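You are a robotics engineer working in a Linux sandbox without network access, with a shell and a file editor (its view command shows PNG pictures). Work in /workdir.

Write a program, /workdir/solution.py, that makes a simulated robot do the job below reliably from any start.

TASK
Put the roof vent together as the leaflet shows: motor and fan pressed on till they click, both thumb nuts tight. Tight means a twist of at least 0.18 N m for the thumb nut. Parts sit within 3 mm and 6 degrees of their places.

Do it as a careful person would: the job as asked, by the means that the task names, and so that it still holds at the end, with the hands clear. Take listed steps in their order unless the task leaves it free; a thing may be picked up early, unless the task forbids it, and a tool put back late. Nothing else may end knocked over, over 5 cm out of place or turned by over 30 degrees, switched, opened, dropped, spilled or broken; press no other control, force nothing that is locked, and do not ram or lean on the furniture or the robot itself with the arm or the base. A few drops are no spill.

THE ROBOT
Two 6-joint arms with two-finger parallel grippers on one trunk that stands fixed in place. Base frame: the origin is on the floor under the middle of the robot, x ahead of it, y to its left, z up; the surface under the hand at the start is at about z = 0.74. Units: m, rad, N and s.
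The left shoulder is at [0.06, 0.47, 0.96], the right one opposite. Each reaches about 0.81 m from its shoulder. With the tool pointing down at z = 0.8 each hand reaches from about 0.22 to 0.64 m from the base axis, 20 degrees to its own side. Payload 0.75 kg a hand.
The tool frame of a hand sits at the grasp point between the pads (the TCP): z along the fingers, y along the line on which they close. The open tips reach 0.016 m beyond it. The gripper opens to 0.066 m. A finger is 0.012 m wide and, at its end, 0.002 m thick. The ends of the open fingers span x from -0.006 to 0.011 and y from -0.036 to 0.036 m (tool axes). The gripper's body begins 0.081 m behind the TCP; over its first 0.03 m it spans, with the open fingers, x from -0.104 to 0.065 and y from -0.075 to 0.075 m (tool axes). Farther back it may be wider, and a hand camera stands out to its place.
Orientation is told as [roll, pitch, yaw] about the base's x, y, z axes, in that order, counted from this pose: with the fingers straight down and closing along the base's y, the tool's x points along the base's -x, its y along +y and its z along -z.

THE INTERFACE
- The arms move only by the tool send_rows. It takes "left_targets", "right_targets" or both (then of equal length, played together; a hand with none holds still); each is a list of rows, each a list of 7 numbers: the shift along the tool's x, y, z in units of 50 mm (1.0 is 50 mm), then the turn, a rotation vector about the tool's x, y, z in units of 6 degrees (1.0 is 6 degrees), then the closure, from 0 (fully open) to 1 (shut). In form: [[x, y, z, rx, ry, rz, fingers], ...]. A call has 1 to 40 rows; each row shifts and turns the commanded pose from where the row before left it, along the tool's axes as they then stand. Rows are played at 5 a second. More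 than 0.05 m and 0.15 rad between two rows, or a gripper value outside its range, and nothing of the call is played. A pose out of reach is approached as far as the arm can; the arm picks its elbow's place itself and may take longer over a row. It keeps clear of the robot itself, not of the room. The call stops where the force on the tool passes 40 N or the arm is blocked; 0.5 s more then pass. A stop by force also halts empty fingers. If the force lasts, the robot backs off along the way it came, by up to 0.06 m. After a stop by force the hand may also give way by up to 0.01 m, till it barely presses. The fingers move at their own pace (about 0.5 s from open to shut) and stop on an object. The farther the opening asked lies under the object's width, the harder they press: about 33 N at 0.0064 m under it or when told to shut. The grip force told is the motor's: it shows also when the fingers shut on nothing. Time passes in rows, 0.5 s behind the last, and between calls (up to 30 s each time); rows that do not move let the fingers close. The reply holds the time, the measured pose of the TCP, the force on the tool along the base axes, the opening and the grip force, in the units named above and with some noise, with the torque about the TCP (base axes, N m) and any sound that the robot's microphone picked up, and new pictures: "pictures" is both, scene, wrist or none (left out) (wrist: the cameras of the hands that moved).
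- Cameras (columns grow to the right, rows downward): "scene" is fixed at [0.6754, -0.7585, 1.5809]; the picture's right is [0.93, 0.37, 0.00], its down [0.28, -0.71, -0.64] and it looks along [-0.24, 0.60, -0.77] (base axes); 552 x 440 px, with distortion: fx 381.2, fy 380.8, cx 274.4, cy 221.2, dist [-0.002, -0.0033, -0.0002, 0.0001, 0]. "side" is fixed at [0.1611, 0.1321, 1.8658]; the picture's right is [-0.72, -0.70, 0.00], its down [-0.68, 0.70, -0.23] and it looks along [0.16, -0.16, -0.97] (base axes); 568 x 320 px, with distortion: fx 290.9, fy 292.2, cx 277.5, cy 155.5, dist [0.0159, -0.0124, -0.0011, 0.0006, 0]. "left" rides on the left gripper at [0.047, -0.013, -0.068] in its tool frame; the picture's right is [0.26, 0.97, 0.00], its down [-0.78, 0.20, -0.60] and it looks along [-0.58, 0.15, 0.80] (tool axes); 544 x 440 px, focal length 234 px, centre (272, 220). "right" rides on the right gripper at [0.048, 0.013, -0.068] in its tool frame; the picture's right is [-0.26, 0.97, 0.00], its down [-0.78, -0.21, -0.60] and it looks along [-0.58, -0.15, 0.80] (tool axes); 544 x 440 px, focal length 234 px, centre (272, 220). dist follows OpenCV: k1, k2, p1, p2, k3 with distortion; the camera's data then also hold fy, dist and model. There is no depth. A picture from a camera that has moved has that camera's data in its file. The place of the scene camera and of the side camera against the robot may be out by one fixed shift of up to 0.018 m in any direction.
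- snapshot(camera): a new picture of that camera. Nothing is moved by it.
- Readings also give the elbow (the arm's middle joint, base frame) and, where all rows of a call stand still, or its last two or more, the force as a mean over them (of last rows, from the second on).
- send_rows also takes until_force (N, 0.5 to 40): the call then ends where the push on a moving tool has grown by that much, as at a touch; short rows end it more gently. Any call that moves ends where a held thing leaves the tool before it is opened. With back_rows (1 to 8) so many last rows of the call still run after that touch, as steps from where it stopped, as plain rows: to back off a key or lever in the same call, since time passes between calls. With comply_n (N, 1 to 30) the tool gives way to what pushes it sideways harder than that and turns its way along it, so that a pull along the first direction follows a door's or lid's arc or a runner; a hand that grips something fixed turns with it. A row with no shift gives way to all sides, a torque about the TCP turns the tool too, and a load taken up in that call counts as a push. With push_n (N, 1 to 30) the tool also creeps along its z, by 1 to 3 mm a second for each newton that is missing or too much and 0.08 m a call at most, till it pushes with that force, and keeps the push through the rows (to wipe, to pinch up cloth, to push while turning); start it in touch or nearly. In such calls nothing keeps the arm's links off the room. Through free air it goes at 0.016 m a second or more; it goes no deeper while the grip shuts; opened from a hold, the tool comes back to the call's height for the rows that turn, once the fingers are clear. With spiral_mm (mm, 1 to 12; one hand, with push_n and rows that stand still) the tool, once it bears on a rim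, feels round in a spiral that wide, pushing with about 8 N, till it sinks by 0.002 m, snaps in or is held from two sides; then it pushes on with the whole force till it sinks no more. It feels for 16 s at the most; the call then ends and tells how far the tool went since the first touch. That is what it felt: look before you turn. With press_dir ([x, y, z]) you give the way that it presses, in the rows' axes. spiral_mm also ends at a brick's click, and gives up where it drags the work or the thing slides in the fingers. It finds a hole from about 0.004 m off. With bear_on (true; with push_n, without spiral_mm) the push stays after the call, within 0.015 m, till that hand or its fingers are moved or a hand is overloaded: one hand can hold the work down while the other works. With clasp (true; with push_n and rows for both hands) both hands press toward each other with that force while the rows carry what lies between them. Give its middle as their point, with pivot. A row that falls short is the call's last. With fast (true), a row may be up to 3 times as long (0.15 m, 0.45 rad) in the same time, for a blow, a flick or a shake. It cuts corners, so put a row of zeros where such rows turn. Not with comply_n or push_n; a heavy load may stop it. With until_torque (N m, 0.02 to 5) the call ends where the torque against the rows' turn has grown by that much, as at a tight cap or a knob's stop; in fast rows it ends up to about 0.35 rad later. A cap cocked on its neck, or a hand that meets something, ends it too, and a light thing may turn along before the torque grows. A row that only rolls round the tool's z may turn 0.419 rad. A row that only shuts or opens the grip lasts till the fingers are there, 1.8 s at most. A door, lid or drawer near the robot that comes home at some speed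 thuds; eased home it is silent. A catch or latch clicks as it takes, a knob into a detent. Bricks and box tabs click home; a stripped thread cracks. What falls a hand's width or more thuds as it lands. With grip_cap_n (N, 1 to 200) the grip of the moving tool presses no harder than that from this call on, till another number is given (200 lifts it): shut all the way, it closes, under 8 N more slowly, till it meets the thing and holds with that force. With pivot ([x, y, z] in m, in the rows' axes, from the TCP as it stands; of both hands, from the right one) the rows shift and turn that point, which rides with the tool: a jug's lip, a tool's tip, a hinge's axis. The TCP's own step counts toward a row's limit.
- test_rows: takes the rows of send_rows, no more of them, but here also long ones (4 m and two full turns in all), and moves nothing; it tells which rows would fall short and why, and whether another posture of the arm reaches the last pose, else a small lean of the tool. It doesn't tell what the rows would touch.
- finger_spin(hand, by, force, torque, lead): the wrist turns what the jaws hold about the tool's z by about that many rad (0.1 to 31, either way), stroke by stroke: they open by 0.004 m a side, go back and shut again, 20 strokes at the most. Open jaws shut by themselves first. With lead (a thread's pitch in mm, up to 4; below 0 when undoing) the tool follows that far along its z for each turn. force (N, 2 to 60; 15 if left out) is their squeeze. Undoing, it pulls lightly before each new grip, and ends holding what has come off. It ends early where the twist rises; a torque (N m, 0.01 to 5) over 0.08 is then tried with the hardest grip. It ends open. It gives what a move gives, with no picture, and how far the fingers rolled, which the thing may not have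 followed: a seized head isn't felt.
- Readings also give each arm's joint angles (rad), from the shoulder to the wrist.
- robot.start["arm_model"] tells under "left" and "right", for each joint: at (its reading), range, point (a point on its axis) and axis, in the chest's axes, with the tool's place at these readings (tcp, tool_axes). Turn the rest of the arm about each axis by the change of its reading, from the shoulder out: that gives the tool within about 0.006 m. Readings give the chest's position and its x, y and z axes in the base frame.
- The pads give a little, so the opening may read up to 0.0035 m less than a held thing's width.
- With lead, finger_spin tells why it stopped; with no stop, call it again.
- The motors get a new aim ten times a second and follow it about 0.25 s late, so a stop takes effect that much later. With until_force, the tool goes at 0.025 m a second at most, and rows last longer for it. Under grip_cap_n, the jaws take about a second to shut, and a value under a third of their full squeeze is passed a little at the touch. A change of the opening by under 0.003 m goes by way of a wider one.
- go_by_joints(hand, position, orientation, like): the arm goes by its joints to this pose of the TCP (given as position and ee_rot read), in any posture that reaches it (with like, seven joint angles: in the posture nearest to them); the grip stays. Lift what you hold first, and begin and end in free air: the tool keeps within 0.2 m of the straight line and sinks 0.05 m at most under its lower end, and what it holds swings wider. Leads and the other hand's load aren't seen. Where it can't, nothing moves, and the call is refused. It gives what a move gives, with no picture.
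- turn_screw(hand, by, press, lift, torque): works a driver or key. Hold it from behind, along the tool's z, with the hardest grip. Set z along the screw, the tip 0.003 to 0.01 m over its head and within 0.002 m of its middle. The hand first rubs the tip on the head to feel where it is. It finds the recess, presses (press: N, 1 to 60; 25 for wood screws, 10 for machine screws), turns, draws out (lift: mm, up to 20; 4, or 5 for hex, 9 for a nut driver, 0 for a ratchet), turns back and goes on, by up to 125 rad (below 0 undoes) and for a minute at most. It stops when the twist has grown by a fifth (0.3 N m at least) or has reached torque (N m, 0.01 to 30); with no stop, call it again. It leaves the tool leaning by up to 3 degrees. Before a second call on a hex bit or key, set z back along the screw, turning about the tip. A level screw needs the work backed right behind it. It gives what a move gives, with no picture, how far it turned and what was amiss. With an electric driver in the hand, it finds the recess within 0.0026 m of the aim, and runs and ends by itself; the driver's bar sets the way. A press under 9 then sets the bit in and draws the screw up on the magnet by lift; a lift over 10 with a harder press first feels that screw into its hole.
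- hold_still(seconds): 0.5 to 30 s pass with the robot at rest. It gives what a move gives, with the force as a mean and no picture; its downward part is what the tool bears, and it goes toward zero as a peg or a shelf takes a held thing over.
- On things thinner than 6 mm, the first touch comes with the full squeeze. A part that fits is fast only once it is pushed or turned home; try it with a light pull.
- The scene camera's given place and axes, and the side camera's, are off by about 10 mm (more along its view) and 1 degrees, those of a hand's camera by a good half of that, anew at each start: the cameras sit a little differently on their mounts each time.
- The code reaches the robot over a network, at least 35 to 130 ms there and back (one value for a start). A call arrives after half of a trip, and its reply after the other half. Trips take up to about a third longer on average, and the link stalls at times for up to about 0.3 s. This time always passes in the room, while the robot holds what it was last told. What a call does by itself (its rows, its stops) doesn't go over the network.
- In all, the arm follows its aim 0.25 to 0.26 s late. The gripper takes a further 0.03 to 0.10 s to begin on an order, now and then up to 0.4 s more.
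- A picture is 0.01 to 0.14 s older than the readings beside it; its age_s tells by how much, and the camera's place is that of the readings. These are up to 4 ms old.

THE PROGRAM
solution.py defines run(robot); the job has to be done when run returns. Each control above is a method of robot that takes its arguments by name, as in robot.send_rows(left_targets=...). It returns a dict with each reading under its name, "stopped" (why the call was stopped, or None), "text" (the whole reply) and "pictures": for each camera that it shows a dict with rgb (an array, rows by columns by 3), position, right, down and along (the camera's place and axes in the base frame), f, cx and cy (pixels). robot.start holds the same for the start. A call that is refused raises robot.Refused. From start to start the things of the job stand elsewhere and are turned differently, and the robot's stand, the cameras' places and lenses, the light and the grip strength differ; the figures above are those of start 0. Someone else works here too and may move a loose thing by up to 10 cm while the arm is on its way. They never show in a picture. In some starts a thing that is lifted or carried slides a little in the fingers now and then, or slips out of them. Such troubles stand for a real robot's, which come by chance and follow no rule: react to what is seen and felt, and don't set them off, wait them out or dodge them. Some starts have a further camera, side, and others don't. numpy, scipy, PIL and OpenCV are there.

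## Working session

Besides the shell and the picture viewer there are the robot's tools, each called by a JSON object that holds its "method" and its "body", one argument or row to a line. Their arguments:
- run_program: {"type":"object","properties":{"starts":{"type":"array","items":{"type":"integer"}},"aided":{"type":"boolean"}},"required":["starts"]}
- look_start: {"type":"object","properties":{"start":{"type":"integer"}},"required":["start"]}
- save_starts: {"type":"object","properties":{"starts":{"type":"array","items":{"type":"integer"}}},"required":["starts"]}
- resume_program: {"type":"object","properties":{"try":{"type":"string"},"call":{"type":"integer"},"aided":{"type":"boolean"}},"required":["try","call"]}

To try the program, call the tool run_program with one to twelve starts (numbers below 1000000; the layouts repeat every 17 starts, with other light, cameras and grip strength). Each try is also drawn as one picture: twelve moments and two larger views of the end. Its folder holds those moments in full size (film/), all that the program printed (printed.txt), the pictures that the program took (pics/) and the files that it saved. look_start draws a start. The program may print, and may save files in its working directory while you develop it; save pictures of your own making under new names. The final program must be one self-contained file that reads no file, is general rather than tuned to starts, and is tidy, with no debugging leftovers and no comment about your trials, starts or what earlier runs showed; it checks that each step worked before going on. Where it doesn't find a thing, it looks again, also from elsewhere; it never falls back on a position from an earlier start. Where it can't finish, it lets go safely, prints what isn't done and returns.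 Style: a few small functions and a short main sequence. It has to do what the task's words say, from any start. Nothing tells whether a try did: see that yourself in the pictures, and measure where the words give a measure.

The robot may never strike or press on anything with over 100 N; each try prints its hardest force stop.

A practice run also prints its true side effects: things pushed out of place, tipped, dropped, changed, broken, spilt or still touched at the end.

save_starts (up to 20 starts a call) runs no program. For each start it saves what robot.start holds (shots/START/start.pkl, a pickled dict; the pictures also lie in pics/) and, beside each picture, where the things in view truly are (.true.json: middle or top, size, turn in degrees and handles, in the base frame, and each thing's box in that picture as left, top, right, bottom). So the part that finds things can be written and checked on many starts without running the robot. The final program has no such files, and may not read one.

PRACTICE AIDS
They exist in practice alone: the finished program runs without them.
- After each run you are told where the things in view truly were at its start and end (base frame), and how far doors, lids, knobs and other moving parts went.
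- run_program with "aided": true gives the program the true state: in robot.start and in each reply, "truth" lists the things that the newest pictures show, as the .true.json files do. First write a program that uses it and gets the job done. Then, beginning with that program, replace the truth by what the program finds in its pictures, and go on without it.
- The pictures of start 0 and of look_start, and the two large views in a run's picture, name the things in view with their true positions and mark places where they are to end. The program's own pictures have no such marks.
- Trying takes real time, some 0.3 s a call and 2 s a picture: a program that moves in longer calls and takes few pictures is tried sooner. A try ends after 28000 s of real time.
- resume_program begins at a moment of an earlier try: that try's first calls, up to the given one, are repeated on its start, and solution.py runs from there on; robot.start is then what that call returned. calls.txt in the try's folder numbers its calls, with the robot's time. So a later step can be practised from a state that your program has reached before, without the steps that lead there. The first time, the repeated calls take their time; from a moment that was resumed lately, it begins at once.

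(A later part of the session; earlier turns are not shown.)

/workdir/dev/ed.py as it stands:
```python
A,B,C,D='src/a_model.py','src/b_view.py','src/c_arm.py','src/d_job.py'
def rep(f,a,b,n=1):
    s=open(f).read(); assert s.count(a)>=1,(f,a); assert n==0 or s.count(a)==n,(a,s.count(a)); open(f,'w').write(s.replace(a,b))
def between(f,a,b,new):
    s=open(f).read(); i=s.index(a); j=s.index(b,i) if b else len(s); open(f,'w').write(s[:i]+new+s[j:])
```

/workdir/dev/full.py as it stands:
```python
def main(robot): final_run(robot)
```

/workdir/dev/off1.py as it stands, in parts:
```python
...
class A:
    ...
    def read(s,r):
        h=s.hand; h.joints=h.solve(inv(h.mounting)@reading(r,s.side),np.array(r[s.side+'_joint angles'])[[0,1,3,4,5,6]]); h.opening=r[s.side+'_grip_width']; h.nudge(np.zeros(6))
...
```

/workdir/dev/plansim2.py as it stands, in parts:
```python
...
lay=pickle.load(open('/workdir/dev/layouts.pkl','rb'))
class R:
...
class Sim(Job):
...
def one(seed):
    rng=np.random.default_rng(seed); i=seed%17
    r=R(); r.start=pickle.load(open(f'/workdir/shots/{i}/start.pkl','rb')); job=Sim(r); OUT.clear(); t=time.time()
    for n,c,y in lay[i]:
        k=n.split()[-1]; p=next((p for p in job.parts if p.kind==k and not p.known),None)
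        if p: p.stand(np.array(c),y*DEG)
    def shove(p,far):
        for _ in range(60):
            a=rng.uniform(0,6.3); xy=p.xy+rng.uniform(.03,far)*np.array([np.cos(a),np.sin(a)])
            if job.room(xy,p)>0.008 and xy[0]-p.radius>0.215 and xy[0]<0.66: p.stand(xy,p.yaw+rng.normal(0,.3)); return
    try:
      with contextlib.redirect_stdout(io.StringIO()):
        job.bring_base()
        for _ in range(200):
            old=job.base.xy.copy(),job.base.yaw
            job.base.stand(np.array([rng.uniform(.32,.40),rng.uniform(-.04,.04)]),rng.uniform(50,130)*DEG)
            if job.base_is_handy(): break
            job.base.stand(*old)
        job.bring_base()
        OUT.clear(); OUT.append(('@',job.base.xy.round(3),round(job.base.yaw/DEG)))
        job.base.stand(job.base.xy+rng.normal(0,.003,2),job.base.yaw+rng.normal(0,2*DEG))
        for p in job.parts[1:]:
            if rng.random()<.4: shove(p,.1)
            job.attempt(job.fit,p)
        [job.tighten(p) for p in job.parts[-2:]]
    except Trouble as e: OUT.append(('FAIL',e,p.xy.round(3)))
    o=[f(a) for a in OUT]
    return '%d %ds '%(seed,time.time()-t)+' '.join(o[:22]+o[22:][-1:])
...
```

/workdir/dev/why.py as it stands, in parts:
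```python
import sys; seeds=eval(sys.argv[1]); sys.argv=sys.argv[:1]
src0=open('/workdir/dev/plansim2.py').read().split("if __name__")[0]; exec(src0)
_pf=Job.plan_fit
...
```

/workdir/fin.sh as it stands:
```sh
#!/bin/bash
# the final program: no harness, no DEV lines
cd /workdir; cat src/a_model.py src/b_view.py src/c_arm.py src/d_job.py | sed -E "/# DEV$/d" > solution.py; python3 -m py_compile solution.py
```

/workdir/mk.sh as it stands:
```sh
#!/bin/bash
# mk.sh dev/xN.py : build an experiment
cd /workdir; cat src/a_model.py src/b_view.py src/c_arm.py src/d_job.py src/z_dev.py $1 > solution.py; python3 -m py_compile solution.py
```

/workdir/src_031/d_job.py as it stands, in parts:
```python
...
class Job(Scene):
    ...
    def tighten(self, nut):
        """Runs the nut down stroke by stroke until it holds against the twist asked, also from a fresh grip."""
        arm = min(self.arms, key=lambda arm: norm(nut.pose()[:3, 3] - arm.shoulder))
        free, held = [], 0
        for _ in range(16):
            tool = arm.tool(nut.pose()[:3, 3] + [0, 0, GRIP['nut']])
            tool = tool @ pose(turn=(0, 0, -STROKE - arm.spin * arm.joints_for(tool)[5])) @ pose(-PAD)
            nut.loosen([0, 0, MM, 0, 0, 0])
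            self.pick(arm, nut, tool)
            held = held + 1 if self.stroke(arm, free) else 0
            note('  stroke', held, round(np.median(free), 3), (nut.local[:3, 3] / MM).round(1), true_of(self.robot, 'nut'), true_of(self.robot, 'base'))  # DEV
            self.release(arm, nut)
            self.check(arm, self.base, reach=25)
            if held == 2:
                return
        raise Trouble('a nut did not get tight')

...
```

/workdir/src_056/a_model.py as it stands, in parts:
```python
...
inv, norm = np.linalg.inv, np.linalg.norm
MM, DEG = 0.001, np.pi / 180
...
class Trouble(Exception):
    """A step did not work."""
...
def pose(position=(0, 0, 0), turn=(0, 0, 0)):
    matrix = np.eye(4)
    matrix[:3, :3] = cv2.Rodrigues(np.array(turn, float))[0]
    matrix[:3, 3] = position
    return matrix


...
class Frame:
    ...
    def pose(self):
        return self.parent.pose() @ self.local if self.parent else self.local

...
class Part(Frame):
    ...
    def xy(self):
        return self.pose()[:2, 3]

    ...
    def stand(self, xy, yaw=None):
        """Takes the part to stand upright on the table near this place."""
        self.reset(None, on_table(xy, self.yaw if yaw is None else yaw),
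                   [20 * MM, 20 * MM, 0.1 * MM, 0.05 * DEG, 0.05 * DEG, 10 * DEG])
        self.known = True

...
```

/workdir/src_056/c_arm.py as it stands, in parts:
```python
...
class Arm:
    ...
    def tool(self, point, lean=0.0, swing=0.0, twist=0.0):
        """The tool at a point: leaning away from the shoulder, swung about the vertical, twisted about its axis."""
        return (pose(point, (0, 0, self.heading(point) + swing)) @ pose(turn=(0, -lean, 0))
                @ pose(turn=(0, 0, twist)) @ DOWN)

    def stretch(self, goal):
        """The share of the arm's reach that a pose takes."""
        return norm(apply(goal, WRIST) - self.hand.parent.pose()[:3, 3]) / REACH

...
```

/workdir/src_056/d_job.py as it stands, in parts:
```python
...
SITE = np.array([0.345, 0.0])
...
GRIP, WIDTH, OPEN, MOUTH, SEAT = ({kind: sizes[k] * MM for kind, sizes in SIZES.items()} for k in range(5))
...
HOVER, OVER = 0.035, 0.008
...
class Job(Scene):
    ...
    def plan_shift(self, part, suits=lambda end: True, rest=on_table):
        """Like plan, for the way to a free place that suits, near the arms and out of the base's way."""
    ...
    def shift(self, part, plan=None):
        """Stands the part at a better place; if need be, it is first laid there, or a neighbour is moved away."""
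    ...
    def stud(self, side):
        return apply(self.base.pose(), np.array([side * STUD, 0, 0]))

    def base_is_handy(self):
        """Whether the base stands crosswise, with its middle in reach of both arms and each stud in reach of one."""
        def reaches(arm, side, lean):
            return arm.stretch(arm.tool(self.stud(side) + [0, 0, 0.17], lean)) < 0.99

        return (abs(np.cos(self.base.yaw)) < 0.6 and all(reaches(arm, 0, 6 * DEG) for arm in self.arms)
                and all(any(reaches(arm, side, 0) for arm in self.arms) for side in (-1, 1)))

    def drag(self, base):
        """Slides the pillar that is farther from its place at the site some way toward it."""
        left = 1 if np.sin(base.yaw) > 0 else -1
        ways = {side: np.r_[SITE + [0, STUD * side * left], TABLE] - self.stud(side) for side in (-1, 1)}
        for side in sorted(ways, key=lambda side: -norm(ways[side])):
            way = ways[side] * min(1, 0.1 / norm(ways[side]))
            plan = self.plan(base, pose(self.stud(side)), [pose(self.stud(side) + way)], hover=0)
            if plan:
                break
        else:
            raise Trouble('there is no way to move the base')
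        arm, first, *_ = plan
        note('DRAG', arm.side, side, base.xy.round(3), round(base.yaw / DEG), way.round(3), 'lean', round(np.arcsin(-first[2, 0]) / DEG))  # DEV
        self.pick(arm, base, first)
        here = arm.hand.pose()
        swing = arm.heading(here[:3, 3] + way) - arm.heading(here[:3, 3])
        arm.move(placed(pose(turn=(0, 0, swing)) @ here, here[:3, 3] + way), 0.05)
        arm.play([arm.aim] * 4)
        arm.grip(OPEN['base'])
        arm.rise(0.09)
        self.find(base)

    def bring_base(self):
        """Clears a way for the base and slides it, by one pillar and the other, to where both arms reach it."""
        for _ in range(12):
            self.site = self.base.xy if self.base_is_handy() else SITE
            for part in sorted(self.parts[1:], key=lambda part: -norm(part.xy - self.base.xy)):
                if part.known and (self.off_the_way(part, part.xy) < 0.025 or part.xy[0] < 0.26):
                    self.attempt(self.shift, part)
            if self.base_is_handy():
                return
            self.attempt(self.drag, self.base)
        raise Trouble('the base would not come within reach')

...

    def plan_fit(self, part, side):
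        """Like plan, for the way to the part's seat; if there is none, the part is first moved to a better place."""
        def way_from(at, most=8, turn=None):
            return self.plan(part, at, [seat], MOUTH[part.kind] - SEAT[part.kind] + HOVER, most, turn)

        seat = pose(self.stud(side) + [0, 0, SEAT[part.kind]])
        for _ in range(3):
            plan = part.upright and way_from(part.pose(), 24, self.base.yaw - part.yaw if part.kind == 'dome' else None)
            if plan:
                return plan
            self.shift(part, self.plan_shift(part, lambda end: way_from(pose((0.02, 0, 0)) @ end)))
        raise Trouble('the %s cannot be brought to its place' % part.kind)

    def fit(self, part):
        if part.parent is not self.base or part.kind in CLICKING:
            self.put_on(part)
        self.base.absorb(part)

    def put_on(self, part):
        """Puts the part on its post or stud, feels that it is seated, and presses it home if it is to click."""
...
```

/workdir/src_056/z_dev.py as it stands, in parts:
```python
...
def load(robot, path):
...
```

```bash
cd /workdir && python3 - <<'E'
import glob,re,numpy as np
rows=[]
for f in sorted(glob.glob('runs/03[3579]*/notes.txt')+glob.glob('runs/054*/notes.txt')):
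    L=open(f).read().split('\n'); seq=[]
    for i,l in enumerate(L):
        if ' DRAG ' in l:
            nxt=next((m for m in L[i+1:] if 'found base' in m),None)
            if nxt:
                v=[float(x) for x in re.findall(r'-?\d+\.?\d*',nxt.split('found base')[1])]
                w=[float(x) for x in re.findall(r'-?\d+\.?\d*',l.split('DRAG')[1])]
                seq.append('%d:%d,%d>(%d,%d,%d)'%(w[0],w[4]*1e3,w[5]*1e3,v[1]*1e3,v[2]*1e3,v[3]%180))
    print(f.split('/')[1][1:],' '.join(seq[-3:]),len(seq))
E
```

```text
33_start103 1:-99,12>(459,3,97) -1:-100,-3>(371,-9,100) 2
33_start104 1:-84,-55>(421,51,98) -1:-86,-51>(340,-6,98) 2
33_start109 1:-70,3>(374,-12,81) 1
33_start113 1:-92,39>(348,51,28) -1:59,-81>(384,-30,40) 1:-86,50>(328,24,56) 6
33_start114 -1:15,-99>(415,25,22) 1:-98,18>(340,35,37) -1:71,-67>(380,-6,54) 5
33_start115 -1:78,-63>(360,-10,31) 1:-85,49>(312,35,46) -1:84,-54>(348,-4,69) 6
35_start119 1:-100,-4>(441,19,93) -1:-98,-19>(376,-12,79) 1:-47,13>(349,9,86) 3
35_start122 1:-91,42>(399,-21,71) -1:-80,25>(365,5,94) 2
35_start123 -1:-98,-18>(432,-4,78) 1:-100,5>(381,14,102) -1:-53,-16>(356,-9,89) 4
35_start124 1:-96,29>(443,12,24) 1:-98,21>(372,27,41) 1:-89,1>(315,28,57) 3
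35_start125 -1:-80,-60>(421,51,102) 1:-87,-49>(351,-4,97) 2
35_start127 1:-100,-9>(385,-61,162) -1:30,95>(387,-1,141) 1:-96,-27>(329,-20,121) 4
35_start128 1:-100,3>(404,15,83) 1:-70,-14>(365,13,96) 2
35_start129 -1:48,88>(388,10,150) 1:-91,-41>(324,-21,131) -1:75,42>(377,13,122) 4
35_start133 1:-94,-33>(416,30,104) -1:-91,-32>(331,-12,106) 2
35_start134 1:-99,15>(381,9,98) 1
35_start135 1:-98,18>(449,-1,104) -1:-100,-1>(397,-11,81) 1:-65,12>(366,10,97) 3
37_start0 1:-100,-4>(452,18,101) -1:-99,-16>(393,-9,82) 1:-60,10>(361,11,93) 3
37_start1 1:-99,10>(470,5,101) -1:-100,-4>(412,-8,82) 1:-79,9>(366,10,98) 3
37_start10 1:-95,-31>(362,-43,168) -1:51,86>(387,7,149) 1:-92,-38>(325,-16,126) 3
37_start11 1:-95,33>(344,27,34) -1:69,-64>(388,-12,47) 1:-95,33>(328,15,65) 6
37_start2 1:-84,-54>(421,49,101) -1:-88,-48>(338,-5,103) 2
37_start3 1:-91,42>(389,-23,76) -1:-63,25>(345,9,83) 2
37_start4 1:-100,-8>(457,23,93) -1:-98,-19>(391,-7,79) 1:-62,9>(339,9,76) 3
37_start5 -1:53,-85>(384,-8,32) 1:-92,39>(314,30,40) -1:84,-54>(383,-11,55) 5
37_start6 -1:-80,-60>(425,57,103) 1:-86,-52>(345,0,104) 2
37_start7 1:-71,3>(375,-14,78) -1:-46,16>(354,6,90) 2
37_start8 1:-71,-57>(294,-34,139) -1:88,48>(361,5,128) 1:-66,-22>(324,-15,116) 7
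37_start9 1:-100,2>(417,16,88) 1:-75,-16>(376,14,102) -1:-48,-16>(348,-7,97) 3
39_start103 1:-99,11>(463,1,98) -1:-100,-2>(398,-7,82) 1:-64,8>(364,6,94) 3
39_start104 1:-83,-56>(419,49,98) -1:-86,-50>(339,-5,98) 2
39_start109 1:-70,3>(373,-13,81) 1
39_start113 1:-93,36>(350,28,30) -1:65,-69>(391,-19,45) 1:-92,38>(321,18,57) 6
39_start114 1:-75,-66>(308,-20,139) -1:90,44>(373,11,130) 1:-81,-31>(331,-15,111) 6
39_start115 1:-85,52>(320,15,40) -1:88,-44>(381,-16,50) 1:-89,35>(335,14,74) 5
39_start119 1:-100,-4>(441,19,93) -1:-98,-19>(347,-9,96) 2
39_start12 -1:15,-99>(413,20,21) 1:-98,22>(335,25,41) -1:71,-53>(376,-7,60) 5
39_start13 1:-86,51>(322,26,34) -1:82,-57>(377,-13,46) 1:-89,36>(325,19,64) 5
39_start14 1:-94,-34>(411,28,103) -1:-84,-30>(345,-11,98) 2
39_start15 1:-99,15>(379,9,97) 1
39_start16 1:-98,19>(417,-8,83) 1:-82,9>(342,10,81) 2
54_start109 1:-70,3>(374,-12,81) 1
54_start134 1:-99,15>(379,9,97) 1
54_start230 1:-100,1>(406,13,85) 1:-69,-13>(368,12,97) 2
54_start235 1:-94,-33>(415,28,104) -1:-91,-31>(366,-10,85) 2
```

```bash
cd /workdir && python3 - <<'E'
exec(open('dev/ed.py').read())
between(D,'    def base_is_handy','    def drag','''    def base_is_handy(self):
        """Whether the base stands crosswise, so that both arms reach all of it and one can stand over each stud."""
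        def reaching(side, lean):
            return sum(arm.stretch(arm.tool(self.stud(side) + [0, 0, 0.17], lean * DEG)) < 0.99 for arm in self.arms)

        return (abs(np.cos(self.base.yaw)) < 0.6 and reaching(0, 3) == 2
                and all(reaching(side, 0) and reaching(side, 26) == 2 for side in (-1, 1)))

''')
rep(D,"        for _ in range(12):\n            self.site","        for _ in range(16):\n            self.site")
between(D,'    def plan_fit','    def fit','''    def plan_fit(self, part, side):
        """Like plan, for the way to the part's seat; rather than lean far, it first moves the part to a better place."""
        def way_from(at, most, turn=None):
            return self.plan(part, at, [seat], MOUTH[part.kind] - SEAT[part.kind] + HOVER, most, turn)

        seat = pose(self.stud(side) + [0, 0, SEAT[part.kind]])
        for _ in range(3):
            turn = self.base.yaw - part.yaw if part.kind == 'dome' else None
            for now, later in ((24, 8), (36, 32)):
                plan = part.upright and way_from(part.pose(), now, turn)
                if plan:
                    return plan
                plan = self.plan_shift(part, lambda end: way_from(pose((0.02, 0, 0)) @ end, later))
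                if plan:
                    break
            self.shift(part, plan)
        raise Trouble('the %s cannot be brought to its place' % part.kind)

''')
rep('dev/plansim2.py',"rng.normal(0,.003,2),job.base.yaw+rng.normal(0,2*DEG))\n        for p in job.parts[1:]:\n","rng.normal(0,.002,2),job.base.yaw+rng.normal(0,2*DEG))\n        for p in job.parts[1:]:\n            if p.kind!='screen': job.base.stand(job.base.xy+rng.normal(0,.003,2),job.base.yaw+rng.normal(0,1*DEG))\n")
E
export OMP_NUM_THREADS=1 OPENBLAS_NUM_THREADS=1; python3 dev/plansim.py 2>&1 | cut -c1-220; time N=2 timeout 500 python3 dev/plansim2.py "range(204)" > /tmp/ps_b.txt; wc -l /tmp/ps_b.txt; grep FAIL /tmp/ps_b.txt | cut -c1-250; grep -oE ' (sp|nu|do|fa|mo|sc)[LR][0-9]+' /tmp/ps_b.txt | sed 's/[LR]/ /' | sort | uniq -c | awk '$3>=20' | tr '\n' ';'
```

```text
0 S:nut>29,18l0 Dl8 Dr4 Dl0 @[0.36 0.  ]-77 scL0 moL0 faL0 spR0 spR20 doR4 nuR0 nuL0 T0.9 T0.86 0s
1 S:mot>31,-20r0 S:spa>29,18l0 S:spa>29,-30r0 Dl20 Dr8 S:scr>41,24l0 Dl0 Dr0 @[ 0.34 -0.  ]-89 scL0 moR0 faL0 spL0 spR0 doR16 nuR0 nuR16 T0.86 T0.85 1s
2 S:nut>29,-18r0 S:mot>31,22l0 Dl0 S:nut>39,-18r16 Dr8 Dl0 @[0.36 0.  ]99 scL0 moL0 faL0 spR0 S:spa>29,18r36 spL0 doR0 nuR0 nuR20 T0.89 T0.86 2s
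3 S:nut>29,-18r0 S:spa>29,20l0 Dr0 Dl0 @[ 0.36 -0.  ]-89 scL0 moL4 faL0 spL0 spR0 doR0 nuR20 nuR0 T0.87 T0.87 0s
4 S:spa>29,18l0 S:nut>29,-16r0 Dl8 Dr8 Dl0 Dr0 @[ 0.34 -0.  ]-89 scL0 moL0 faL0 spL0 spR0 doR24 nuR0 nuR20 T0.86 T0.85 0s
5 S:mot>31,24l0 S:nut>35,-22r0 Dl40 Dl16 Dl0 @[0.35 0.  ]-89 scL0 moL0 faL0 spR0 spL0 doR0 nuR20 nuR0 T0.86 T0.86 0s
6 S:nut>29,20l0 S:nut>33,28l0 Dl0 Dr12 Dl0 @[0.37 0.  ]-75 scL0 moL0 faL0 spR20 spR24 doR4 nuL24 nuL0 T0.91 T0.86 0s
7 S:nut>29,-16r-8 S:spa>29,24l0 Dr0 Dl0 @[0.34 0.  ]89 scL0 moL0 faL0 spL0 spL24 doR0 nuR20 nuR0 T0.86 T0.85 1s
8 S:spa>29,22l0 S:mot>31,32l0 Dr44 Dr16 Dr0 @[ 0.31 -0.01]115 S:scr>51,12l12 scL0 moL0 faL0 spL20 spL0 doR0 nuR8 nuR0 T0.82 T0.86 1s
9 S:mot>29,18l0 S:spa>29,-18r0 Dl8 Dr0 Dl0 @[0.34 0.  ]-91 scL0 moL0 faL0 spR0 spR20 doR0 nuR0 nuR20 T0.85 T0.86 0s
10 S:spa>29,18l0 Dr20 Dl0 Dr0 @[ 0.34 -0.  ]92 S:scr>55,28l4 scL0 moL0 faL0 spL0 spR0 doR0 nuR16 nuR0 T0.85 T0.86 1s
11 S:spa>29,-18r0 S:nut>37,-20r0 S:mot>29,18l0 Dl40 Dl16 Dl0 @[0.31 0.01]58 S:scr>55,32l12 scL0 moL0 faL0 spR0 spR20 doR0 nuR0 nuR20 T0.83 T0.87 1s
12 S:nut>29,-18r0 S:dom>53,-22r12 S:nut>29,22l0 S:spa>35,26l0 Dl0 Dl0 Dr0 Dl0 @[0.34 0.  ]-95 scL0 moL0 faL0 spR0 spL0 doR0 nuL0 nuR0 T0.86 T0.85 0s
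13 S:mot>29,18l0 S:spa>29,-18r0 S:spa>37,18l0 S:nut>45,16l0 Dr36 Dl24 Dl0 @[0.34 0.  ]-95 scL0 moL0 faL0 spR0 spL0 doR0 nuR0 nuL0 T0.84 T0.86 0s
14 S:nut>29,18l8 S:mot>29,-18r0 S:nut>29,26l0 Dl0 Dr4 Dl0 @[0.36 0.  ]-81 scL0 moR0 faL0 spR0 spL0 doR0 nuL20 nuL0 T0.88 T0.86 1s
15 S:spa>29,-22r0 Dl0 Dr0 @[ 0.35 -0.  ]88 scL0 moL0 faL0 spR0 spL0 doR0 nuR20 nuR0 T0.86 T0.86 0s
16 S:mot>31,20l0 S:nut>29,-18r0 S:spa>29,-28r0 Dl16 Dr4 Dl0 @[0.37 0.  ]-72 scL0 moL0 faL0 spR20 spR0 doR16 nuR20 nuR0 T0.86 T0.92 0s
204 /tmp/ps_b.txt
89 3s @[0.322 0.003]122 scL0 moL0 faL0 spL0 spR0 doR24 nuR0 FAILthere is no way to move the nut[ 0.247 -0.134]
100 6s @[ 0.353 -0.009]61 scL0 moL0 faL0 spR0 spL0 doR0 FAILthere is no way to move the nut[ 0.255 -0.076]
      1  do 20;      8  do 24;     50  nu 20;     27  nu 24;      2  nu 28;     30  sp 20;     22  sp 24;      1  sp 28;
real	2m2.377s
user	4m2.541s
sys	0m0.167s
```

```bash
cd /workdir && python3 - <<'E'
exec(open('dev/ed.py').read())
rep(D,'''"""Like plan, for the way to the part's seat; rather than lean far, it first moves the part to a better place."""''','''"""Like plan, for the way to the part's seat; to avoid leaning far, the part is first moved to a better place."""''')
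rep(D,'''to avoid leaning far, the part is first moved to a better place."""''','''if that spares much leaning, the part is first moved."""''')
E
./fin.sh; awk 'length>120' solution.py; export OMP_NUM_THREADS=1 OPENBLAS_NUM_THREADS=1; time N=2 timeout 560 python3 dev/plansim2.py "range(204,900)" > /tmp/ps_c.txt; wc -l /tmp/ps_c.txt; grep FAIL /tmp/ps_c.txt | cut -c1-250
```

```text
696 /tmp/ps_c.txt
206 2s @[ 0.328 -0.001]66 scL0 moL0 faL0 spR0 FAILthere is no way to move the spacer[0.646 0.021]
255 2s @[ 0.333 -0.013]109 scL0 moL0 faL0 spR0 spR12 doR0 FAILthere is no way to move the nut[ 0.261 -0.124]
262 8s @[0.347 0.008]85 scL0 moL0 faL0 spL0 FAILthere is no way to move the spacer[0.641 0.027]
308 2s @[ 0.369 -0.003]96 scL0 moL0 faL0 spR0 FAILthere is no way to move the spacer[ 0.628 -0.016]
338 7s @[ 0.323 -0.   ]72 scL0 moL0 faL0 spR0 spL0 doR0 FAILthere is no way to move the nut[ 0.245 -0.122]
355 7s @[0.337 0.015]108 S:scr>51,34l8 scL0 moL0 faL0 spR-4 spL0 doR0 FAILthere is no way to move the nut[ 0.234 -0.074]
374 3s @[0.33  0.005]71 scL0 moL0 faL0 spR0 spR20 doR0 nuR8 FAILthere is no way to move the nut[0.242 0.095]
495 2s @[ 0.367 -0.003]94 scL0 moL0 faL0 spR0 FAILthere is no way to move the spacer[ 0.658 -0.011]
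509 7s @[ 0.329 -0.023]64 scL0 moL4 faL0 spR0 spR16 doR16 FAILthere is no way to move the nut[ 0.237 -0.12 ]
571 6s @[ 0.322 -0.009]114 scL4 moL0 faL0 spL0 spR0 doR0 FAILthere is no way to move the nut[ 0.255 -0.097]
721 3s @[ 0.339 -0.012]120 scL0 moL0 faL0 spL0 spR24 doR0 FAILthere is no way to move the nut[ 0.257 -0.105]
758 6s @[ 0.346 -0.006]74 S:scr>55,28l4 scL0 moL0 faL0 spL0 spR0 doR0 FAILthere is no way to move the nut[ 0.243 -0.11 ]
806 6s @[0.355 0.012]85 scL0 moL0 faL0 spL0 FAILthere is no way to move the spacer[0.617 0.001]
886 2s @[ 0.336 -0.011]86 scL0 moL0 faL0 spR0 FAILthere is no way to move the spacer[ 0.656 -0.053]
real	6m47.113s
user	13m28.423s
sys	0m0.348s
```

```bash
cd /workdir && python3 - <<'E'
import glob,pickle,numpy as np
for f in sorted(glob.glob('runs/03[13579]*/log.pkl')+glob.glob('runs/038*/log.pkl')+glob.glob('runs/054*/log.pkl')):
    L=pickle.load(open(f,'rb')); N=open(f.replace('log.pkl','notes.txt')).read()
    prev=None
    for k,(n,kw,r) in enumerate(L):
        T=r.get('truth')
        if not T or 'left_position' not in r: continue
        if prev is not None:
            for t in T:
                same=[p for p in prev if p['name']==t['name']]; now=[p for p in T if p['name']==t['name']]
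                if len(same)!=len(now) or 'base' in t['name']: continue
                d=min(np.linalg.norm(np.subtract(p['centre'],t['centre'])) for p in same)
                if d>.025:
                    o=max(same,key=lambda p:min(np.linalg.norm(np.subtract(p['centre'],q['centre'])) for q in now))
                    if abs(o['centre'][2]-t['centre'][2])<.002 and t['centre'][2]<.77 and min(r['left_grip_width'],r['right_grip_width'])>.036:
                        b=[p for p in T if 'base' in p['name']]
                        oth=min(np.linalg.norm(np.subtract(p['centre'],t['centre'])[:2]) for p in T if p is not t)
                        print(f.split('/')[1][1:],k,t['name'][-6:],o['centre'][:2],t['centre'][:2],'d%.0f'%(1e3*np.linalg.norm(np.subtract(o['centre'],t['centre']))),'base %.0f'%(1e3*np.linalg.norm(np.subtract(b[0]['centre'],t['centre'])[:2])) if b else '','near %.0f'%(1e3*oth))
        prev=T
E
```

```text
31_start0 56 mb nut [0.312, 0.017] [0.302, -0.048] d66 base 210 near 111
31_start8 214 mb nut [0.428, -0.177] [0.363, -0.228] d83 base 209 near 105
33_start103 1157 screen [0.385, 0.019] [0.41, 0.041] d33 base 1 near 1
33_start115 658 fan [0.366, 0.292] [0.411, 0.266] d52 base 269 near 85
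35_start124 436 screen [0.516, 0.217] [0.473, 0.195] d48 base 234 near 168
35_start124 437 screen [0.473, 0.195] [0.439, 0.178] d38 base 199 near 142
35_start133 114 mb nut [0.227, 0.094] [0.249, 0.037] d61 base 225 near 96
35_start134 707 mb nut [0.313, -0.353] [0.286, -0.424] d76 base 446 near 369
37_start5 58  motor [0.338, 0.049] [0.342, 0.131] d82 base 232 near 54
37_start6 125 mb nut [0.347, 0.082] [0.345, 0.17] d88 base 148 near 64
38_start5 728 screen [0.476, 0.196] [0.522, 0.163] d57 base 243 near 224
38_start6 58 mb nut [0.295, 0.044] [0.287, -0.024] d68 base 225 near 122
39_start109 245 t dome [0.432, -0.271] [0.452, -0.328] d60 base 325 near 156
39_start119 295 screen [0.453, 0.213] [0.481, 0.192] d35 base 244 near 111
39_start119 296 screen [0.481, 0.192] [0.531, 0.157] d61 base 250 near 160
39_start12 62 mb nut [0.329, -0.033] [0.359, -0.095] d69 base 319 near 146
39_start14 373 screen [0.484, 0.297] [0.451, 0.309] d35 base 336 near 122
39_start14 374 screen [0.451, 0.309] [0.423, 0.318] d29 base 337 near 123
54_start230 257 screen [0.558, 0.229] [0.559, 0.153] d76 base 235 near 188
```

```bash
cd /workdir && ./fin.sh && cp solution.py final_057.py && rm -rf src_057 && cp -r src src_057
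```

```text
(no output)
```

{"method": "run_program", "body": {
  "starts": [252,253,254,255,256,257,258,259,260,261,266,283]
}}

```text
start 252: the program ran to its end; ended at 1868 s after 1617 calls; force stops 0; side effects: none; picture: runs/057_start252/film.png
truly, at the start (base frame, m): vent base middle [0.474, 0.048, 0.794], turned -93.0 degrees; fly screen middle [0.484, 0.297, 0.749], turned -110.0 degrees; vent dome middle [0.465, -0.242, 0.765], turned -80.0 degrees; spacer middle [0.405, 0.196, 0.76], turned -86.0 degrees; spacer middle [0.316, -0.26, 0.76], turned 153.0 degrees; fan motor middle [0.291, -0.101, 0.76], turned 55.0 degrees; fan middle [0.361, 0.457, 0.753], turned 22.0 degrees; thumb nut middle [0.225, 0.1, 0.747], turned 134.0 degrees; thumb nut middle [0.333, -0.01, 0.747], turned 80.0 degrees
truly, at the end (base frame, m): vent base middle [0.356, 0.0, 0.794], turned -91.0 degrees; fly screen middle [0.356, 0.0, 0.758], turned -134.0 degrees; vent dome middle [0.357, -0.001, 0.845], turned -91.0 degrees; spacer middle [0.357, 0.081, 0.81], turned -132.0 degrees; spacer middle [0.355, -0.082, 0.81], turned -165.0 degrees; fan motor middle [0.356, 0.0, 0.788], turned 38.0 degrees; fan middle [0.358, -0.001, 0.81], turned -36.0 degrees; thumb nut middle [0.355, -0.082, 0.842], turned -147.0 degrees; thumb nut middle [0.358, 0.082, 0.842], turned 62.0 degrees
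Trouble with the dome: the dome is not where it was
The vent is put together.

start 253: the program ran to its end; ended at 1717 s after 1415 calls; force stops 0; side effects: none; picture: runs/057_start253/film.png
truly, at the start (base frame, m): vent base middle [0.438, -0.012, 0.794], turned 79.0 degrees; fly screen middle [0.564, 0.31, 0.749], turned 163.0 degrees; vent dome middle [0.465, -0.31, 0.765], turned -177.0 degrees; spacer middle [0.437, 0.141, 0.76], turned -160.0 degrees; spacer middle [0.286, -0.067, 0.76], turned -109.0 degrees; fan motor middle [0.376, 0.18, 0.76], turned 35.0 degrees; fan middle [0.326, 0.343, 0.753], turned -165.0 degrees; thumb nut middle [0.274, -0.13, 0.747], turned -147.0 degrees; thumb nut middle [0.315, -0.347, 0.747], turned 131.0 degrees
truly, at the end (base frame, m): vent base middle [0.357, -0.011, 0.794], turned 90.0 degrees; fly screen middle [0.358, -0.01, 0.758], turned -178.0 degrees; vent dome middle [0.357, -0.012, 0.845], turned -90.0 degrees; spacer middle [0.357, 0.071, 0.81], turned 158.0 degrees; spacer middle [0.357, -0.093, 0.81], turned -89.0 degrees; fan motor middle [0.357, -0.011, 0.788], turned 19.0 degrees; fan middle [0.357, -0.009, 0.81], turned 114.0 degrees; thumb nut middle [0.357, 0.071, 0.842], turned -175.0 degrees; thumb nut middle [0.357, -0.093, 0.842], turned 149.0 degrees
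Trouble with the fan: stopped in row 5 (left hand): the held thing left the tool; the commanded pose is now the measured one
The vent is put together.

start 254: the program ran to its end; ended at 404 s after 362 calls; force stops 0; side effects: none; picture: runs/057_start254/film.png
truly, at the start (base frame, m): vent base middle [0.518, -0.03, 0.794], turned -94.0 degrees; fly screen middle [0.52, 0.2, 0.749], turned -46.0 degrees; vent dome middle [0.661, -0.313, 0.765], turned 154.0 degrees; spacer middle [0.365, -0.032, 0.76], turned -107.0 degrees; spacer middle [0.346, -0.229, 0.76], turned -173.0 degrees; fan motor middle [0.322, 0.015, 0.76], turned 174.0 degrees; fan middle [0.552, 0.426, 0.753], turned -154.0 degrees; thumb nut middle [0.366, -0.123, 0.747], turned 157.0 degrees; thumb nut middle [0.401, -0.182, 0.747], turned -79.0 degrees
truly, at the end (base frame, m): vent base middle [0.371, 0.01, 0.794], turned -87.0 degrees; fly screen middle [0.52, 0.2, 0.749], turned -46.0 degrees; vent dome middle [0.661, -0.313, 0.765], turned 154.0 degrees; spacer middle [0.301, -0.298, 0.76], turned -126.0 degrees; spacer middle [0.346, -0.229, 0.76], turned -173.0 degrees; fan motor middle [0.32, 0.201, 0.76], turned -172.0 degrees; fan middle [0.552, 0.426, 0.753], turned -154.0 degrees; thumb nut middle [0.3, -0.179, 0.747], turned -156.0 degrees; thumb nut middle [0.401, -0.182, 0.747], turned -79.0 degrees
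Trouble with the base: there is no way to move the base
Trouble with the base: there is no way to move the base
Trouble with the base: there is no way to move the base
Trouble with the base: there is no way to move the base
Trouble with the base: there is no way to move the base
Trouble with the base: there is no way to move the base
Stopped: there is no way to move the base
Not done: fit the screen, fit the motor, fit the fan, fit the spacer, fit the spacer, fit the dome, fit the nut, fit the nut, tighten a nut, tighten a nut

start 255: the program ran to its end; ended at 2075 s after 1709 calls; force stops 0; side effects: none; picture: runs/057_start255/film.png
truly, at the start (base frame, m): vent base middle [0.505, 0.007, 0.794], turned -100.0 degrees; fly screen middle [0.498, 0.261, 0.749], turned 87.0 degrees; vent dome middle [0.492, -0.404, 0.765], turned -122.0 degrees; spacer middle [0.354, -0.146, 0.76], turned -21.0 degrees; spacer middle [0.302, -0.414, 0.76], turned -37.0 degrees; fan motor middle [0.372, 0.171, 0.76], turned -45.0 degrees; fan middle [0.343, 0.301, 0.753], turned 92.0 degrees; thumb nut middle [0.313, 0.023, 0.747], turned -31.0 degrees; thumb nut middle [0.299, -0.16, 0.747], turned 30.0 degrees
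truly, at the end (base frame, m): vent base middle [0.349, 0.006, 0.794], turned -91.0 degrees; fly screen middle [0.349, 0.005, 0.758], turned 68.0 degrees; vent dome middle [0.349, 0.006, 0.845], turned -90.0 degrees; spacer middle [0.349, 0.087, 0.81], turned 21.0 degrees; spacer middle [0.348, -0.077, 0.81], turned 18.0 degrees; fan motor middle [0.349, 0.006, 0.788], turned 14.0 degrees; fan middle [0.35, 0.007, 0.81], turned 64.0 degrees; thumb nut middle [0.35, 0.088, 0.842], turned -126.0 degrees; thumb nut middle [0.348, -0.076, 0.842], turned 56.0 degrees
Trouble with the dome: the dome is not where it was
Trouble with the dome: the dome would not go on
The vent is put together.

start 256: the program ran to its end; ended at 2067 s after 1632 calls; force stops 0; side effects: none; picture: runs/057_start256/film.png
truly, at the start (base frame, m): vent base middle [0.535, -0.027, 0.794], turned -95.0 degrees; fly screen middle [0.44, 0.182, 0.749], turned -76.0 degrees; vent dome middle [0.665, -0.328, 0.765], turned -177.0 degrees; spacer middle [0.367, 0.083, 0.76], turned 94.0 degrees; spacer middle [0.388, -0.025, 0.76], turned 114.0 degrees; fan motor middle [0.305, -0.019, 0.76], turned 104.0 degrees; fan middle [0.584, 0.406, 0.753], turned -134.0 degrees; thumb nut middle [0.44, -0.219, 0.747], turned 55.0 degrees; thumb nut middle [0.373, -0.461, 0.747], turned -139.0 degrees
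truly, at the end (base frame, m): vent base middle [0.358, -0.005, 0.794], turned -87.0 degrees; fly screen middle [0.358, -0.005, 0.758], turned -179.0 degrees; vent dome middle [0.359, -0.005, 0.845], turned -87.0 degrees; spacer middle [0.355, 0.077, 0.81], turned 77.0 degrees; spacer middle [0.361, -0.087, 0.81], turned 142.0 degrees; fan motor middle [0.358, -0.005, 0.788], turned 132.0 degrees; fan middle [0.356, -0.005, 0.81], turned 173.0 degrees; thumb nut middle [0.354, 0.077, 0.842], turned 76.0 degrees; thumb nut middle [0.362, -0.087, 0.842], turned -98.0 degrees
Trouble with the screen: the screen is not where it was
The vent is put together.

start 257: the program ran to its end; ended at 1794 s after 1535 calls; force stops 0; side effects: none; picture: runs/057_start257/film.png
truly, at the start (base frame, m): vent base middle [0.474, 0.087, 0.794], turned 84.0 degrees; fly screen middle [0.496, 0.324, 0.749], turned -87.0 degrees; vent dome middle [0.544, -0.27, 0.765], turned 6.0 degrees; spacer middle [0.635, -0.077, 0.76], turned 35.0 degrees; spacer middle [0.34, -0.252, 0.76], turned -79.0 degrees; fan motor middle [0.273, 0.093, 0.76], turned -155.0 degrees; fan middle [0.345, 0.409, 0.753], turned -160.0 degrees; thumb nut middle [0.508, -0.069, 0.747], turned 5.0 degrees; thumb nut middle [0.343, -0.089, 0.747], turned 164.0 degrees
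truly, at the end (base frame, m): vent base middle [0.338, -0.009, 0.794], turned 96.0 degrees; fly screen middle [0.339, -0.009, 0.758], turned -41.0 degrees; vent dome middle [0.339, -0.008, 0.845], turned 96.0 degrees; spacer middle [0.33, 0.072, 0.81], turned 17.0 degrees; spacer middle [0.346, -0.09, 0.81], turned -39.0 degrees; fan motor middle [0.338, -0.009, 0.788], turned -113.0 degrees; fan middle [0.337, -0.008, 0.81], turned 148.0 degrees; thumb nut middle [0.33, 0.073, 0.842], turned -47.0 degrees; thumb nut middle [0.347, -0.091, 0.842], turned -136.0 degrees
Trouble with the spacer: a pose is out of reach
The vent is put together.

start 258: the program ran to its end; ended at 1781 s after 1418 calls; force stops 0; side effects: none; picture: runs/057_start258/film.png
truly, at the start (base frame, m): vent base middle [0.452, -0.05, 0.794], turned -89.0 degrees; fly screen middle [0.529, 0.163, 0.749], turned -9.0 degrees; vent dome middle [0.526, -0.394, 0.765], turned -170.0 degrees; spacer middle [0.319, -0.26, 0.76], turned -171.0 degrees; spacer middle [0.301, 0.022, 0.76], turned 159.0 degrees; fan motor middle [0.342, 0.152, 0.76], turned 167.0 degrees; fan middle [0.357, 0.299, 0.753], turned -111.0 degrees; thumb nut middle [0.298, -0.128, 0.747], turned -164.0 degrees; thumb nut middle [0.55, -0.198, 0.747], turned -124.0 degrees
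truly, at the end (base frame, m): vent base middle [0.336, 0.013, 0.794], turned -105.0 degrees; fly screen middle [0.336, 0.013, 0.758], turned -93.0 degrees; vent dome middle [0.337, 0.014, 0.845], turned -106.0 degrees; spacer middle [0.314, -0.066, 0.81], turned -151.0 degrees; spacer middle [0.358, 0.092, 0.81], turned 124.0 degrees; fan motor middle [0.336, 0.013, 0.788], turned -173.0 degrees; fan middle [0.335, 0.012, 0.81], turned -139.0 degrees; thumb nut middle [0.358, 0.092, 0.842], turned -149.0 degrees; thumb nut middle [0.314, -0.066, 0.842], turned -120.0 degrees
The vent is put together.

start 259: the program ran to its end; ended at 371 s after 333 calls; force stops 0; side effects: none; picture: runs/057_start259/film.png
truly, at the start (base frame, m): vent base middle [0.522, 0.021, 0.794], turned -100.0 degrees; fly screen middle [0.602, 0.275, 0.749], turned -89.0 degrees; vent dome middle [0.681, -0.276, 0.765], turned 119.0 degrees; spacer middle [0.296, 0.023, 0.76], turned 12.0 degrees; spacer middle [0.333, -0.314, 0.76], turned 131.0 degrees; fan motor middle [0.406, 0.358, 0.76], turned 27.0 degrees; fan middle [0.596, 0.424, 0.753], turned 104.0 degrees; thumb nut middle [0.371, -0.027, 0.747], turned -44.0 degrees; thumb nut middle [0.341, -0.211, 0.747], turned 66.0 degrees
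truly, at the end (base frame, m): vent base middle [0.357, -0.008, 0.794], turned -90.0 degrees; fly screen middle [0.602, 0.275, 0.749], turned -89.0 degrees; vent dome middle [0.681, -0.276, 0.765], turned 119.0 degrees; spacer middle [0.286, 0.183, 0.76], turned 23.0 degrees; spacer middle [0.333, -0.314, 0.76], turned 131.0 degrees; fan motor middle [0.406, 0.358, 0.76], turned 27.0 degrees; fan middle [0.596, 0.424, 0.753], turned 104.0 degrees; thumb nut middle [0.291, -0.158, 0.747], turned -44.0 degrees; thumb nut middle [0.341, -0.211, 0.747], turned 66.0 degrees
Trouble with the base: there is no way to move the base
Trouble with the base: there is no way to move the base
Trouble with the base: there is no way to move the base
Trouble with the base: there is no way to move the base
Trouble with the base: there is no way to move the base
Trouble with the base: there is no way to move the base
Stopped: there is no way to move the base
Not done: fit the screen, fit the motor, fit the fan, fit the spacer, fit the spacer, fit the dome, fit the nut, fit the nut, tighten a nut, tighten a nut

start 260: the program ran to its end; ended at 1931 s after 1646 calls; force stops 0; side effects: none; picture: runs/057_start260/film.png
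truly, at the start (base frame, m): vent base middle [0.519, -0.019, 0.794], turned -165.0 degrees; fly screen middle [0.438, 0.193, 0.749], turned -88.0 degrees; vent dome middle [0.457, -0.359, 0.765], turned 1.0 degrees; spacer middle [0.296, 0.159, 0.76], turned 115.0 degrees; spacer middle [0.287, -0.288, 0.76], turned -175.0 degrees; fan motor middle [0.337, 0.033, 0.76], turned 142.0 degrees; fan middle [0.384, 0.355, 0.753], turned 59.0 degrees; thumb nut middle [0.356, -0.093, 0.747], turned -136.0 degrees; thumb nut middle [0.315, -0.146, 0.747], turned -150.0 degrees
truly, at the end (base frame, m): vent base middle [0.302, 0.018, 0.794], turned -119.0 degrees; fly screen middle [0.302, 0.018, 0.758], turned -158.0 degrees; vent dome middle [0.301, 0.018, 0.845], turned 60.0 degrees; spacer middle [0.343, 0.09, 0.81], turned 135.0 degrees; spacer middle [0.262, -0.052, 0.81], turned -144.0 degrees; fan motor middle [0.302, 0.018, 0.788], turned 144.0 degrees; fan middle [0.303, 0.019, 0.81], turned 24.0 degrees; thumb nut middle [0.262, -0.053, 0.842], turned 165.0 degrees; thumb nut middle [0.342, 0.09, 0.842], turned -140.0 degrees
The vent is put together.

start 261: the program ran to its end; ended at 1841 s after 1427 calls; force stops 0; side effects: none; picture: runs/057_start261/film.png
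truly, at the start (base frame, m): vent base middle [0.475, 0.1, 0.794], turned -90.0 degrees; fly screen middle [0.489, 0.329, 0.749], turned -62.0 degrees; vent dome middle [0.484, -0.282, 0.765], turned -175.0 degrees; spacer middle [0.541, -0.047, 0.76], turned 18.0 degrees; spacer middle [0.584, -0.062, 0.76], turned -126.0 degrees; fan motor middle [0.287, 0.388, 0.76], turned 124.0 degrees; fan middle [0.486, 0.519, 0.753], turned 37.0 degrees; thumb nut middle [0.298, 0.067, 0.747], turned -110.0 degrees; thumb nut middle [0.347, 0.082, 0.747], turned -179.0 degrees; leaflet middle [0.762, 0.063, 0.873], turned -87.0 degrees
truly, at the end (base frame, m): vent base middle [0.337, 0.0, 0.794], turned -79.0 degrees; fly screen middle [0.338, 0.0, 0.758], turned -44.0 degrees; vent dome middle [0.338, 0.0, 0.845], turned -79.0 degrees; spacer middle [0.321, 0.081, 0.81], turned 73.0 degrees; spacer middle [0.354, -0.08, 0.81], turned -84.0 degrees; fan motor middle [0.337, 0.0, 0.788], turned 113.0 degrees; fan middle [0.339, -0.001, 0.81], turned -36.0 degrees; thumb nut middle [0.353, -0.08, 0.842], turned -144.0 degrees; thumb nut middle [0.321, 0.08, 0.842], turned 100.0 degrees
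Trouble with the fan: the fan is not where it was
The vent is put together.

start 266: the program ran to its end; ended at 1871 s after 1658 calls; force stops 0; side effects: none; picture: runs/057_start266/film.png
truly, at the start (base frame, m): vent base middle [0.575, 0.073, 0.794], turned 12.0 degrees; fly screen middle [0.657, 0.318, 0.749], turned 57.0 degrees; vent dome middle [0.562, -0.258, 0.765], turned 112.0 degrees; spacer middle [0.304, -0.288, 0.76], turned 74.0 degrees; spacer middle [0.375, -0.047, 0.76], turned 119.0 degrees; fan motor middle [0.387, 0.039, 0.76], turned 59.0 degrees; fan middle [0.375, 0.263, 0.753], turned -97.0 degrees; thumb nut middle [0.421, -0.493, 0.747], turned -23.0 degrees; thumb nut middle [0.44, -0.082, 0.747], turned 142.0 degrees
truly, at the end (base frame, m): vent base middle [0.341, 0.018, 0.794], turned 59.0 degrees; fly screen middle [0.342, 0.018, 0.758], turned 33.0 degrees; vent dome middle [0.341, 0.018, 0.845], turned 59.0 degrees; spacer middle [0.3, -0.052, 0.81], turned 102.0 degrees; spacer middle [0.383, 0.088, 0.81], turned 159.0 degrees; fan motor middle [0.341, 0.018, 0.788], turned 54.0 degrees; fan middle [0.34, 0.017, 0.81], turned -117.0 degrees; thumb nut middle [0.299, -0.052, 0.842], turned 22.0 degrees; thumb nut middle [0.383, 0.089, 0.842], turned 163.0 degrees
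The vent is put together.

start 283: the program ran to its end; ended at 2104 s after 1834 calls; force stops 0; side effects: none; picture: runs/057_start283/film.png
truly, at the start (base frame, m): vent base middle [0.575, 0.073, 0.794], turned 12.0 degrees; fly screen middle [0.657, 0.317, 0.749], turned 57.0 degrees; vent dome middle [0.562, -0.259, 0.765], turned 112.0 degrees; spacer middle [0.304, -0.288, 0.76], turned 74.0 degrees; spacer middle [0.375, -0.047, 0.76], turned 119.0 degrees; fan motor middle [0.387, 0.039, 0.76], turned 59.0 degrees; fan middle [0.375, 0.263, 0.753], turned -98.0 degrees; thumb nut middle [0.421, -0.494, 0.747], turned -23.0 degrees; thumb nut middle [0.44, -0.082, 0.747], turned 142.0 degrees
truly, at the end (base frame, m): vent base middle [0.341, 0.013, 0.794], turned 69.0 degrees; fly screen middle [0.341, 0.013, 0.758], turned 25.0 degrees; vent dome middle [0.341, 0.013, 0.845], turned 69.0 degrees; spacer middle [0.311, -0.063, 0.81], turned 91.0 degrees; spacer middle [0.37, 0.09, 0.81], turned 155.0 degrees; fan motor middle [0.341, 0.013, 0.788], turned 48.0 degrees; fan middle [0.34, 0.012, 0.81], turned -125.0 degrees; thumb nut middle [0.312, -0.063, 0.842], turned 13.0 degrees; thumb nut middle [0.37, 0.09, 0.842], turned 158.0 degrees
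The vent is put together.
```

```bash
cd /workdir && cat > dev/dragsim.py <<'E'
import sys; sys.argv=sys.argv[:1]
exec(open('/workdir/dev/plansim2.py').read().split("if __name__")[0])
rng=np.random.default_rng(0); bad=0; n=0; cnt=[]
for seed in range(120):
    i=seed%17; r=R(); r.start=pickle.load(open(f'/workdir/shots/{i}/start.pkl','rb')); job=Sim(r)
    for nm,c,y in lay[i]:
        k=nm.split()[-1]; p=next((p for p in job.parts if p.kind==k and not p.known),None)
        if p: p.stand(np.array(c),y*DEG)
    job.bring_base(); job.base.stand(SITE+rng.normal(0,.015,2)+[.01,0],90*DEG+rng.normal(0,8*DEG)); at=job.base.xy.round(3),round(job.base.yaw/DEG)
    if job.base_is_handy(): continue
    OUT.clear(); n+=1
    try: job.bring_base(); cnt.append(sum(a[0]=='DRAG' for a in OUT)); leans=[a[7] for a in OUT if a[0]=='DRAG']; (max(map(abs,leans))>8) and print('lean',leans,at)
    except Trouble as e: bad+=1; bad<4 and print(at,e)
print(bad,'of',n,'drags',np.bincount(cnt))
E
export OMP_NUM_THREADS=1; python3 dev/dragsim.py | tail -12; python3 - <<'E'
exec(open('/workdir/dev/ed.py').read())
rep(D,'''            plan = self.plan(base, pose(self.stud(side)), [pose(self.stud(side) + way)], hover=0)
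''','''            # Near its start, the end of a slide would be blocked by the pillar itself.
            end = self.stud(side) + way * (norm(way) > 0.045)
            plan = self.plan(base, pose(self.stud(side)), [pose(end)], hover=0)
''')
E
echo after; python3 dev/dragsim.py | tail
```

```text
lean [16] (array([0.367, 0.013]), 91)
lean [-12] (array([0.36, 0.02]), 90)
(array([0.356, 0.014]), 93) there is no way to move the base
(array([0.348, 0.021]), 93) there is no way to move the base
lean [20] (array([ 0.346, -0.024]), 96)
lean [-16] (array([ 0.367, -0.007]), 91)
lean [16] (array([0.348, 0.026]), 92)
lean [-12] (array([ 0.368, -0.01 ]), 91)
lean [16] (array([ 0.352, -0.021]), 83)
lean [12] (array([ 0.357, -0.016]), 82)
lean [12] (array([0.358, 0.013]), 98)
2 of 51 drags [ 0 49]
after
0 of 51 drags [ 0 51]
```

```bash
cd /workdir && ./mk.sh dev/full.py; cat dev/pics.py; python3 - <<'E'
import glob,json,numpy as np
fs=sorted(glob.glob('runs/057_start255/pics/*.json'),key=lambda f:int(f.split('/')[-1].split('_')[0]))
for f in fs:
    k=int(f.split('/')[-1].split('_')[0])
    if 850<k<1330: d=json.load(open(f)); print(f.split('/')[-1][:-5],(np.array(d['position'])*1e3).round().astype(int),end=' | ')
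E
```

```text
import glob,re,json,sys
num=lambda f:int(re.findall(r'pics/(\d+)_',f)[-1])
run,a,b=sys.argv[1],int(sys.argv[2]),int(sys.argv[3]); out=[]
for f in sorted(glob.glob('runs/%s/pics/*.json'%run),key=num):
    d=json.load(open(f)); p=d.get('position') or d.get('camera',{}).get('position')
    out.append((num(f),f.split('_')[-1][0],p))
print(run,' '.join('%d%s:%d,%d,%d'%(k,s,p[0]*100,p[1]*100,p[2]*1000-740) for k,s,p in out if (a<k<b)))
874_right [ 250 -263 1103] | 876_right [ 310 -321 1104] | 878_right [ 253 -183 1112] | 880_right [ 332 -229 1095] | 881_right [ 332 -229 1095] | 884_right [ 293 -143 1095] | 885_right [ 293 -142 1095] | 949_right [ 356 -244  946] | 951_right [ 356 -244  922] | 958_right [ 358 -243  902] | 962_right [ 356 -243  893] | 967_right [ 356 -243  881] | 969_right [ 356 -244  881] | 1000_right [ 343 -323  894] | 1006_right [ 346 -324  878] | 1010_right [ 347 -324  869] | 1029_right [316 -25 969] | 1032_right [ 339 -300  921] | 1034_right [ 338 -300  895] | 1042_right [ 338 -302  877] | 1046_right [ 339 -301  867] | 1049_right [ 339 -301  860] | 1053_right [ 341 -300  854] | 1056_right [ 340 -301  853] | 1075_right [320 -28 997] | 1077_right [320 -27 987] | 1081_right [320 -26 969] | 1086_right [320 -27 957] | 1116_left [316 113 958] | 1120_left [246 152 890] | 1122_left [246 153 865] | 1129_left [248 154 848] | 1133_left [248 156 838] | 1136_left [247 154 831] | 1139_left [247 153 826] | 1141_left [247 153 825] | 1161_left [314 116 974] | 1163_left [315 114 969] | 1170_left [315 116 953] | 1174_left [314 116 945] | 1198_right [ 318 -102  962] | 1203_right [ 253 -138  895] | 1205_right [ 253 -138  870] | 1211_right [ 255 -138  853] | 1216_right [ 255 -135  841] | 1220_right [ 256 -138  835] | 1223_right [ 254 -139  828] | 1225_right [ 254 -139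  828] | 1242_right [ 318 -102  977] | 1244_right [ 319 -101  970] | 1252_right [ 317 -100  956] | 1256_right [ 317 -100  947] | 1278_left [371  47 983] | 1280_left [372  45 963] | 1286_left [373  45 948] | 1290_left [374  46 939] | 1296_left [371  45 924] | 1314_left [368  45 942] | 1319_left [372  47 935] | 1323_left [371  48 923] | 
```

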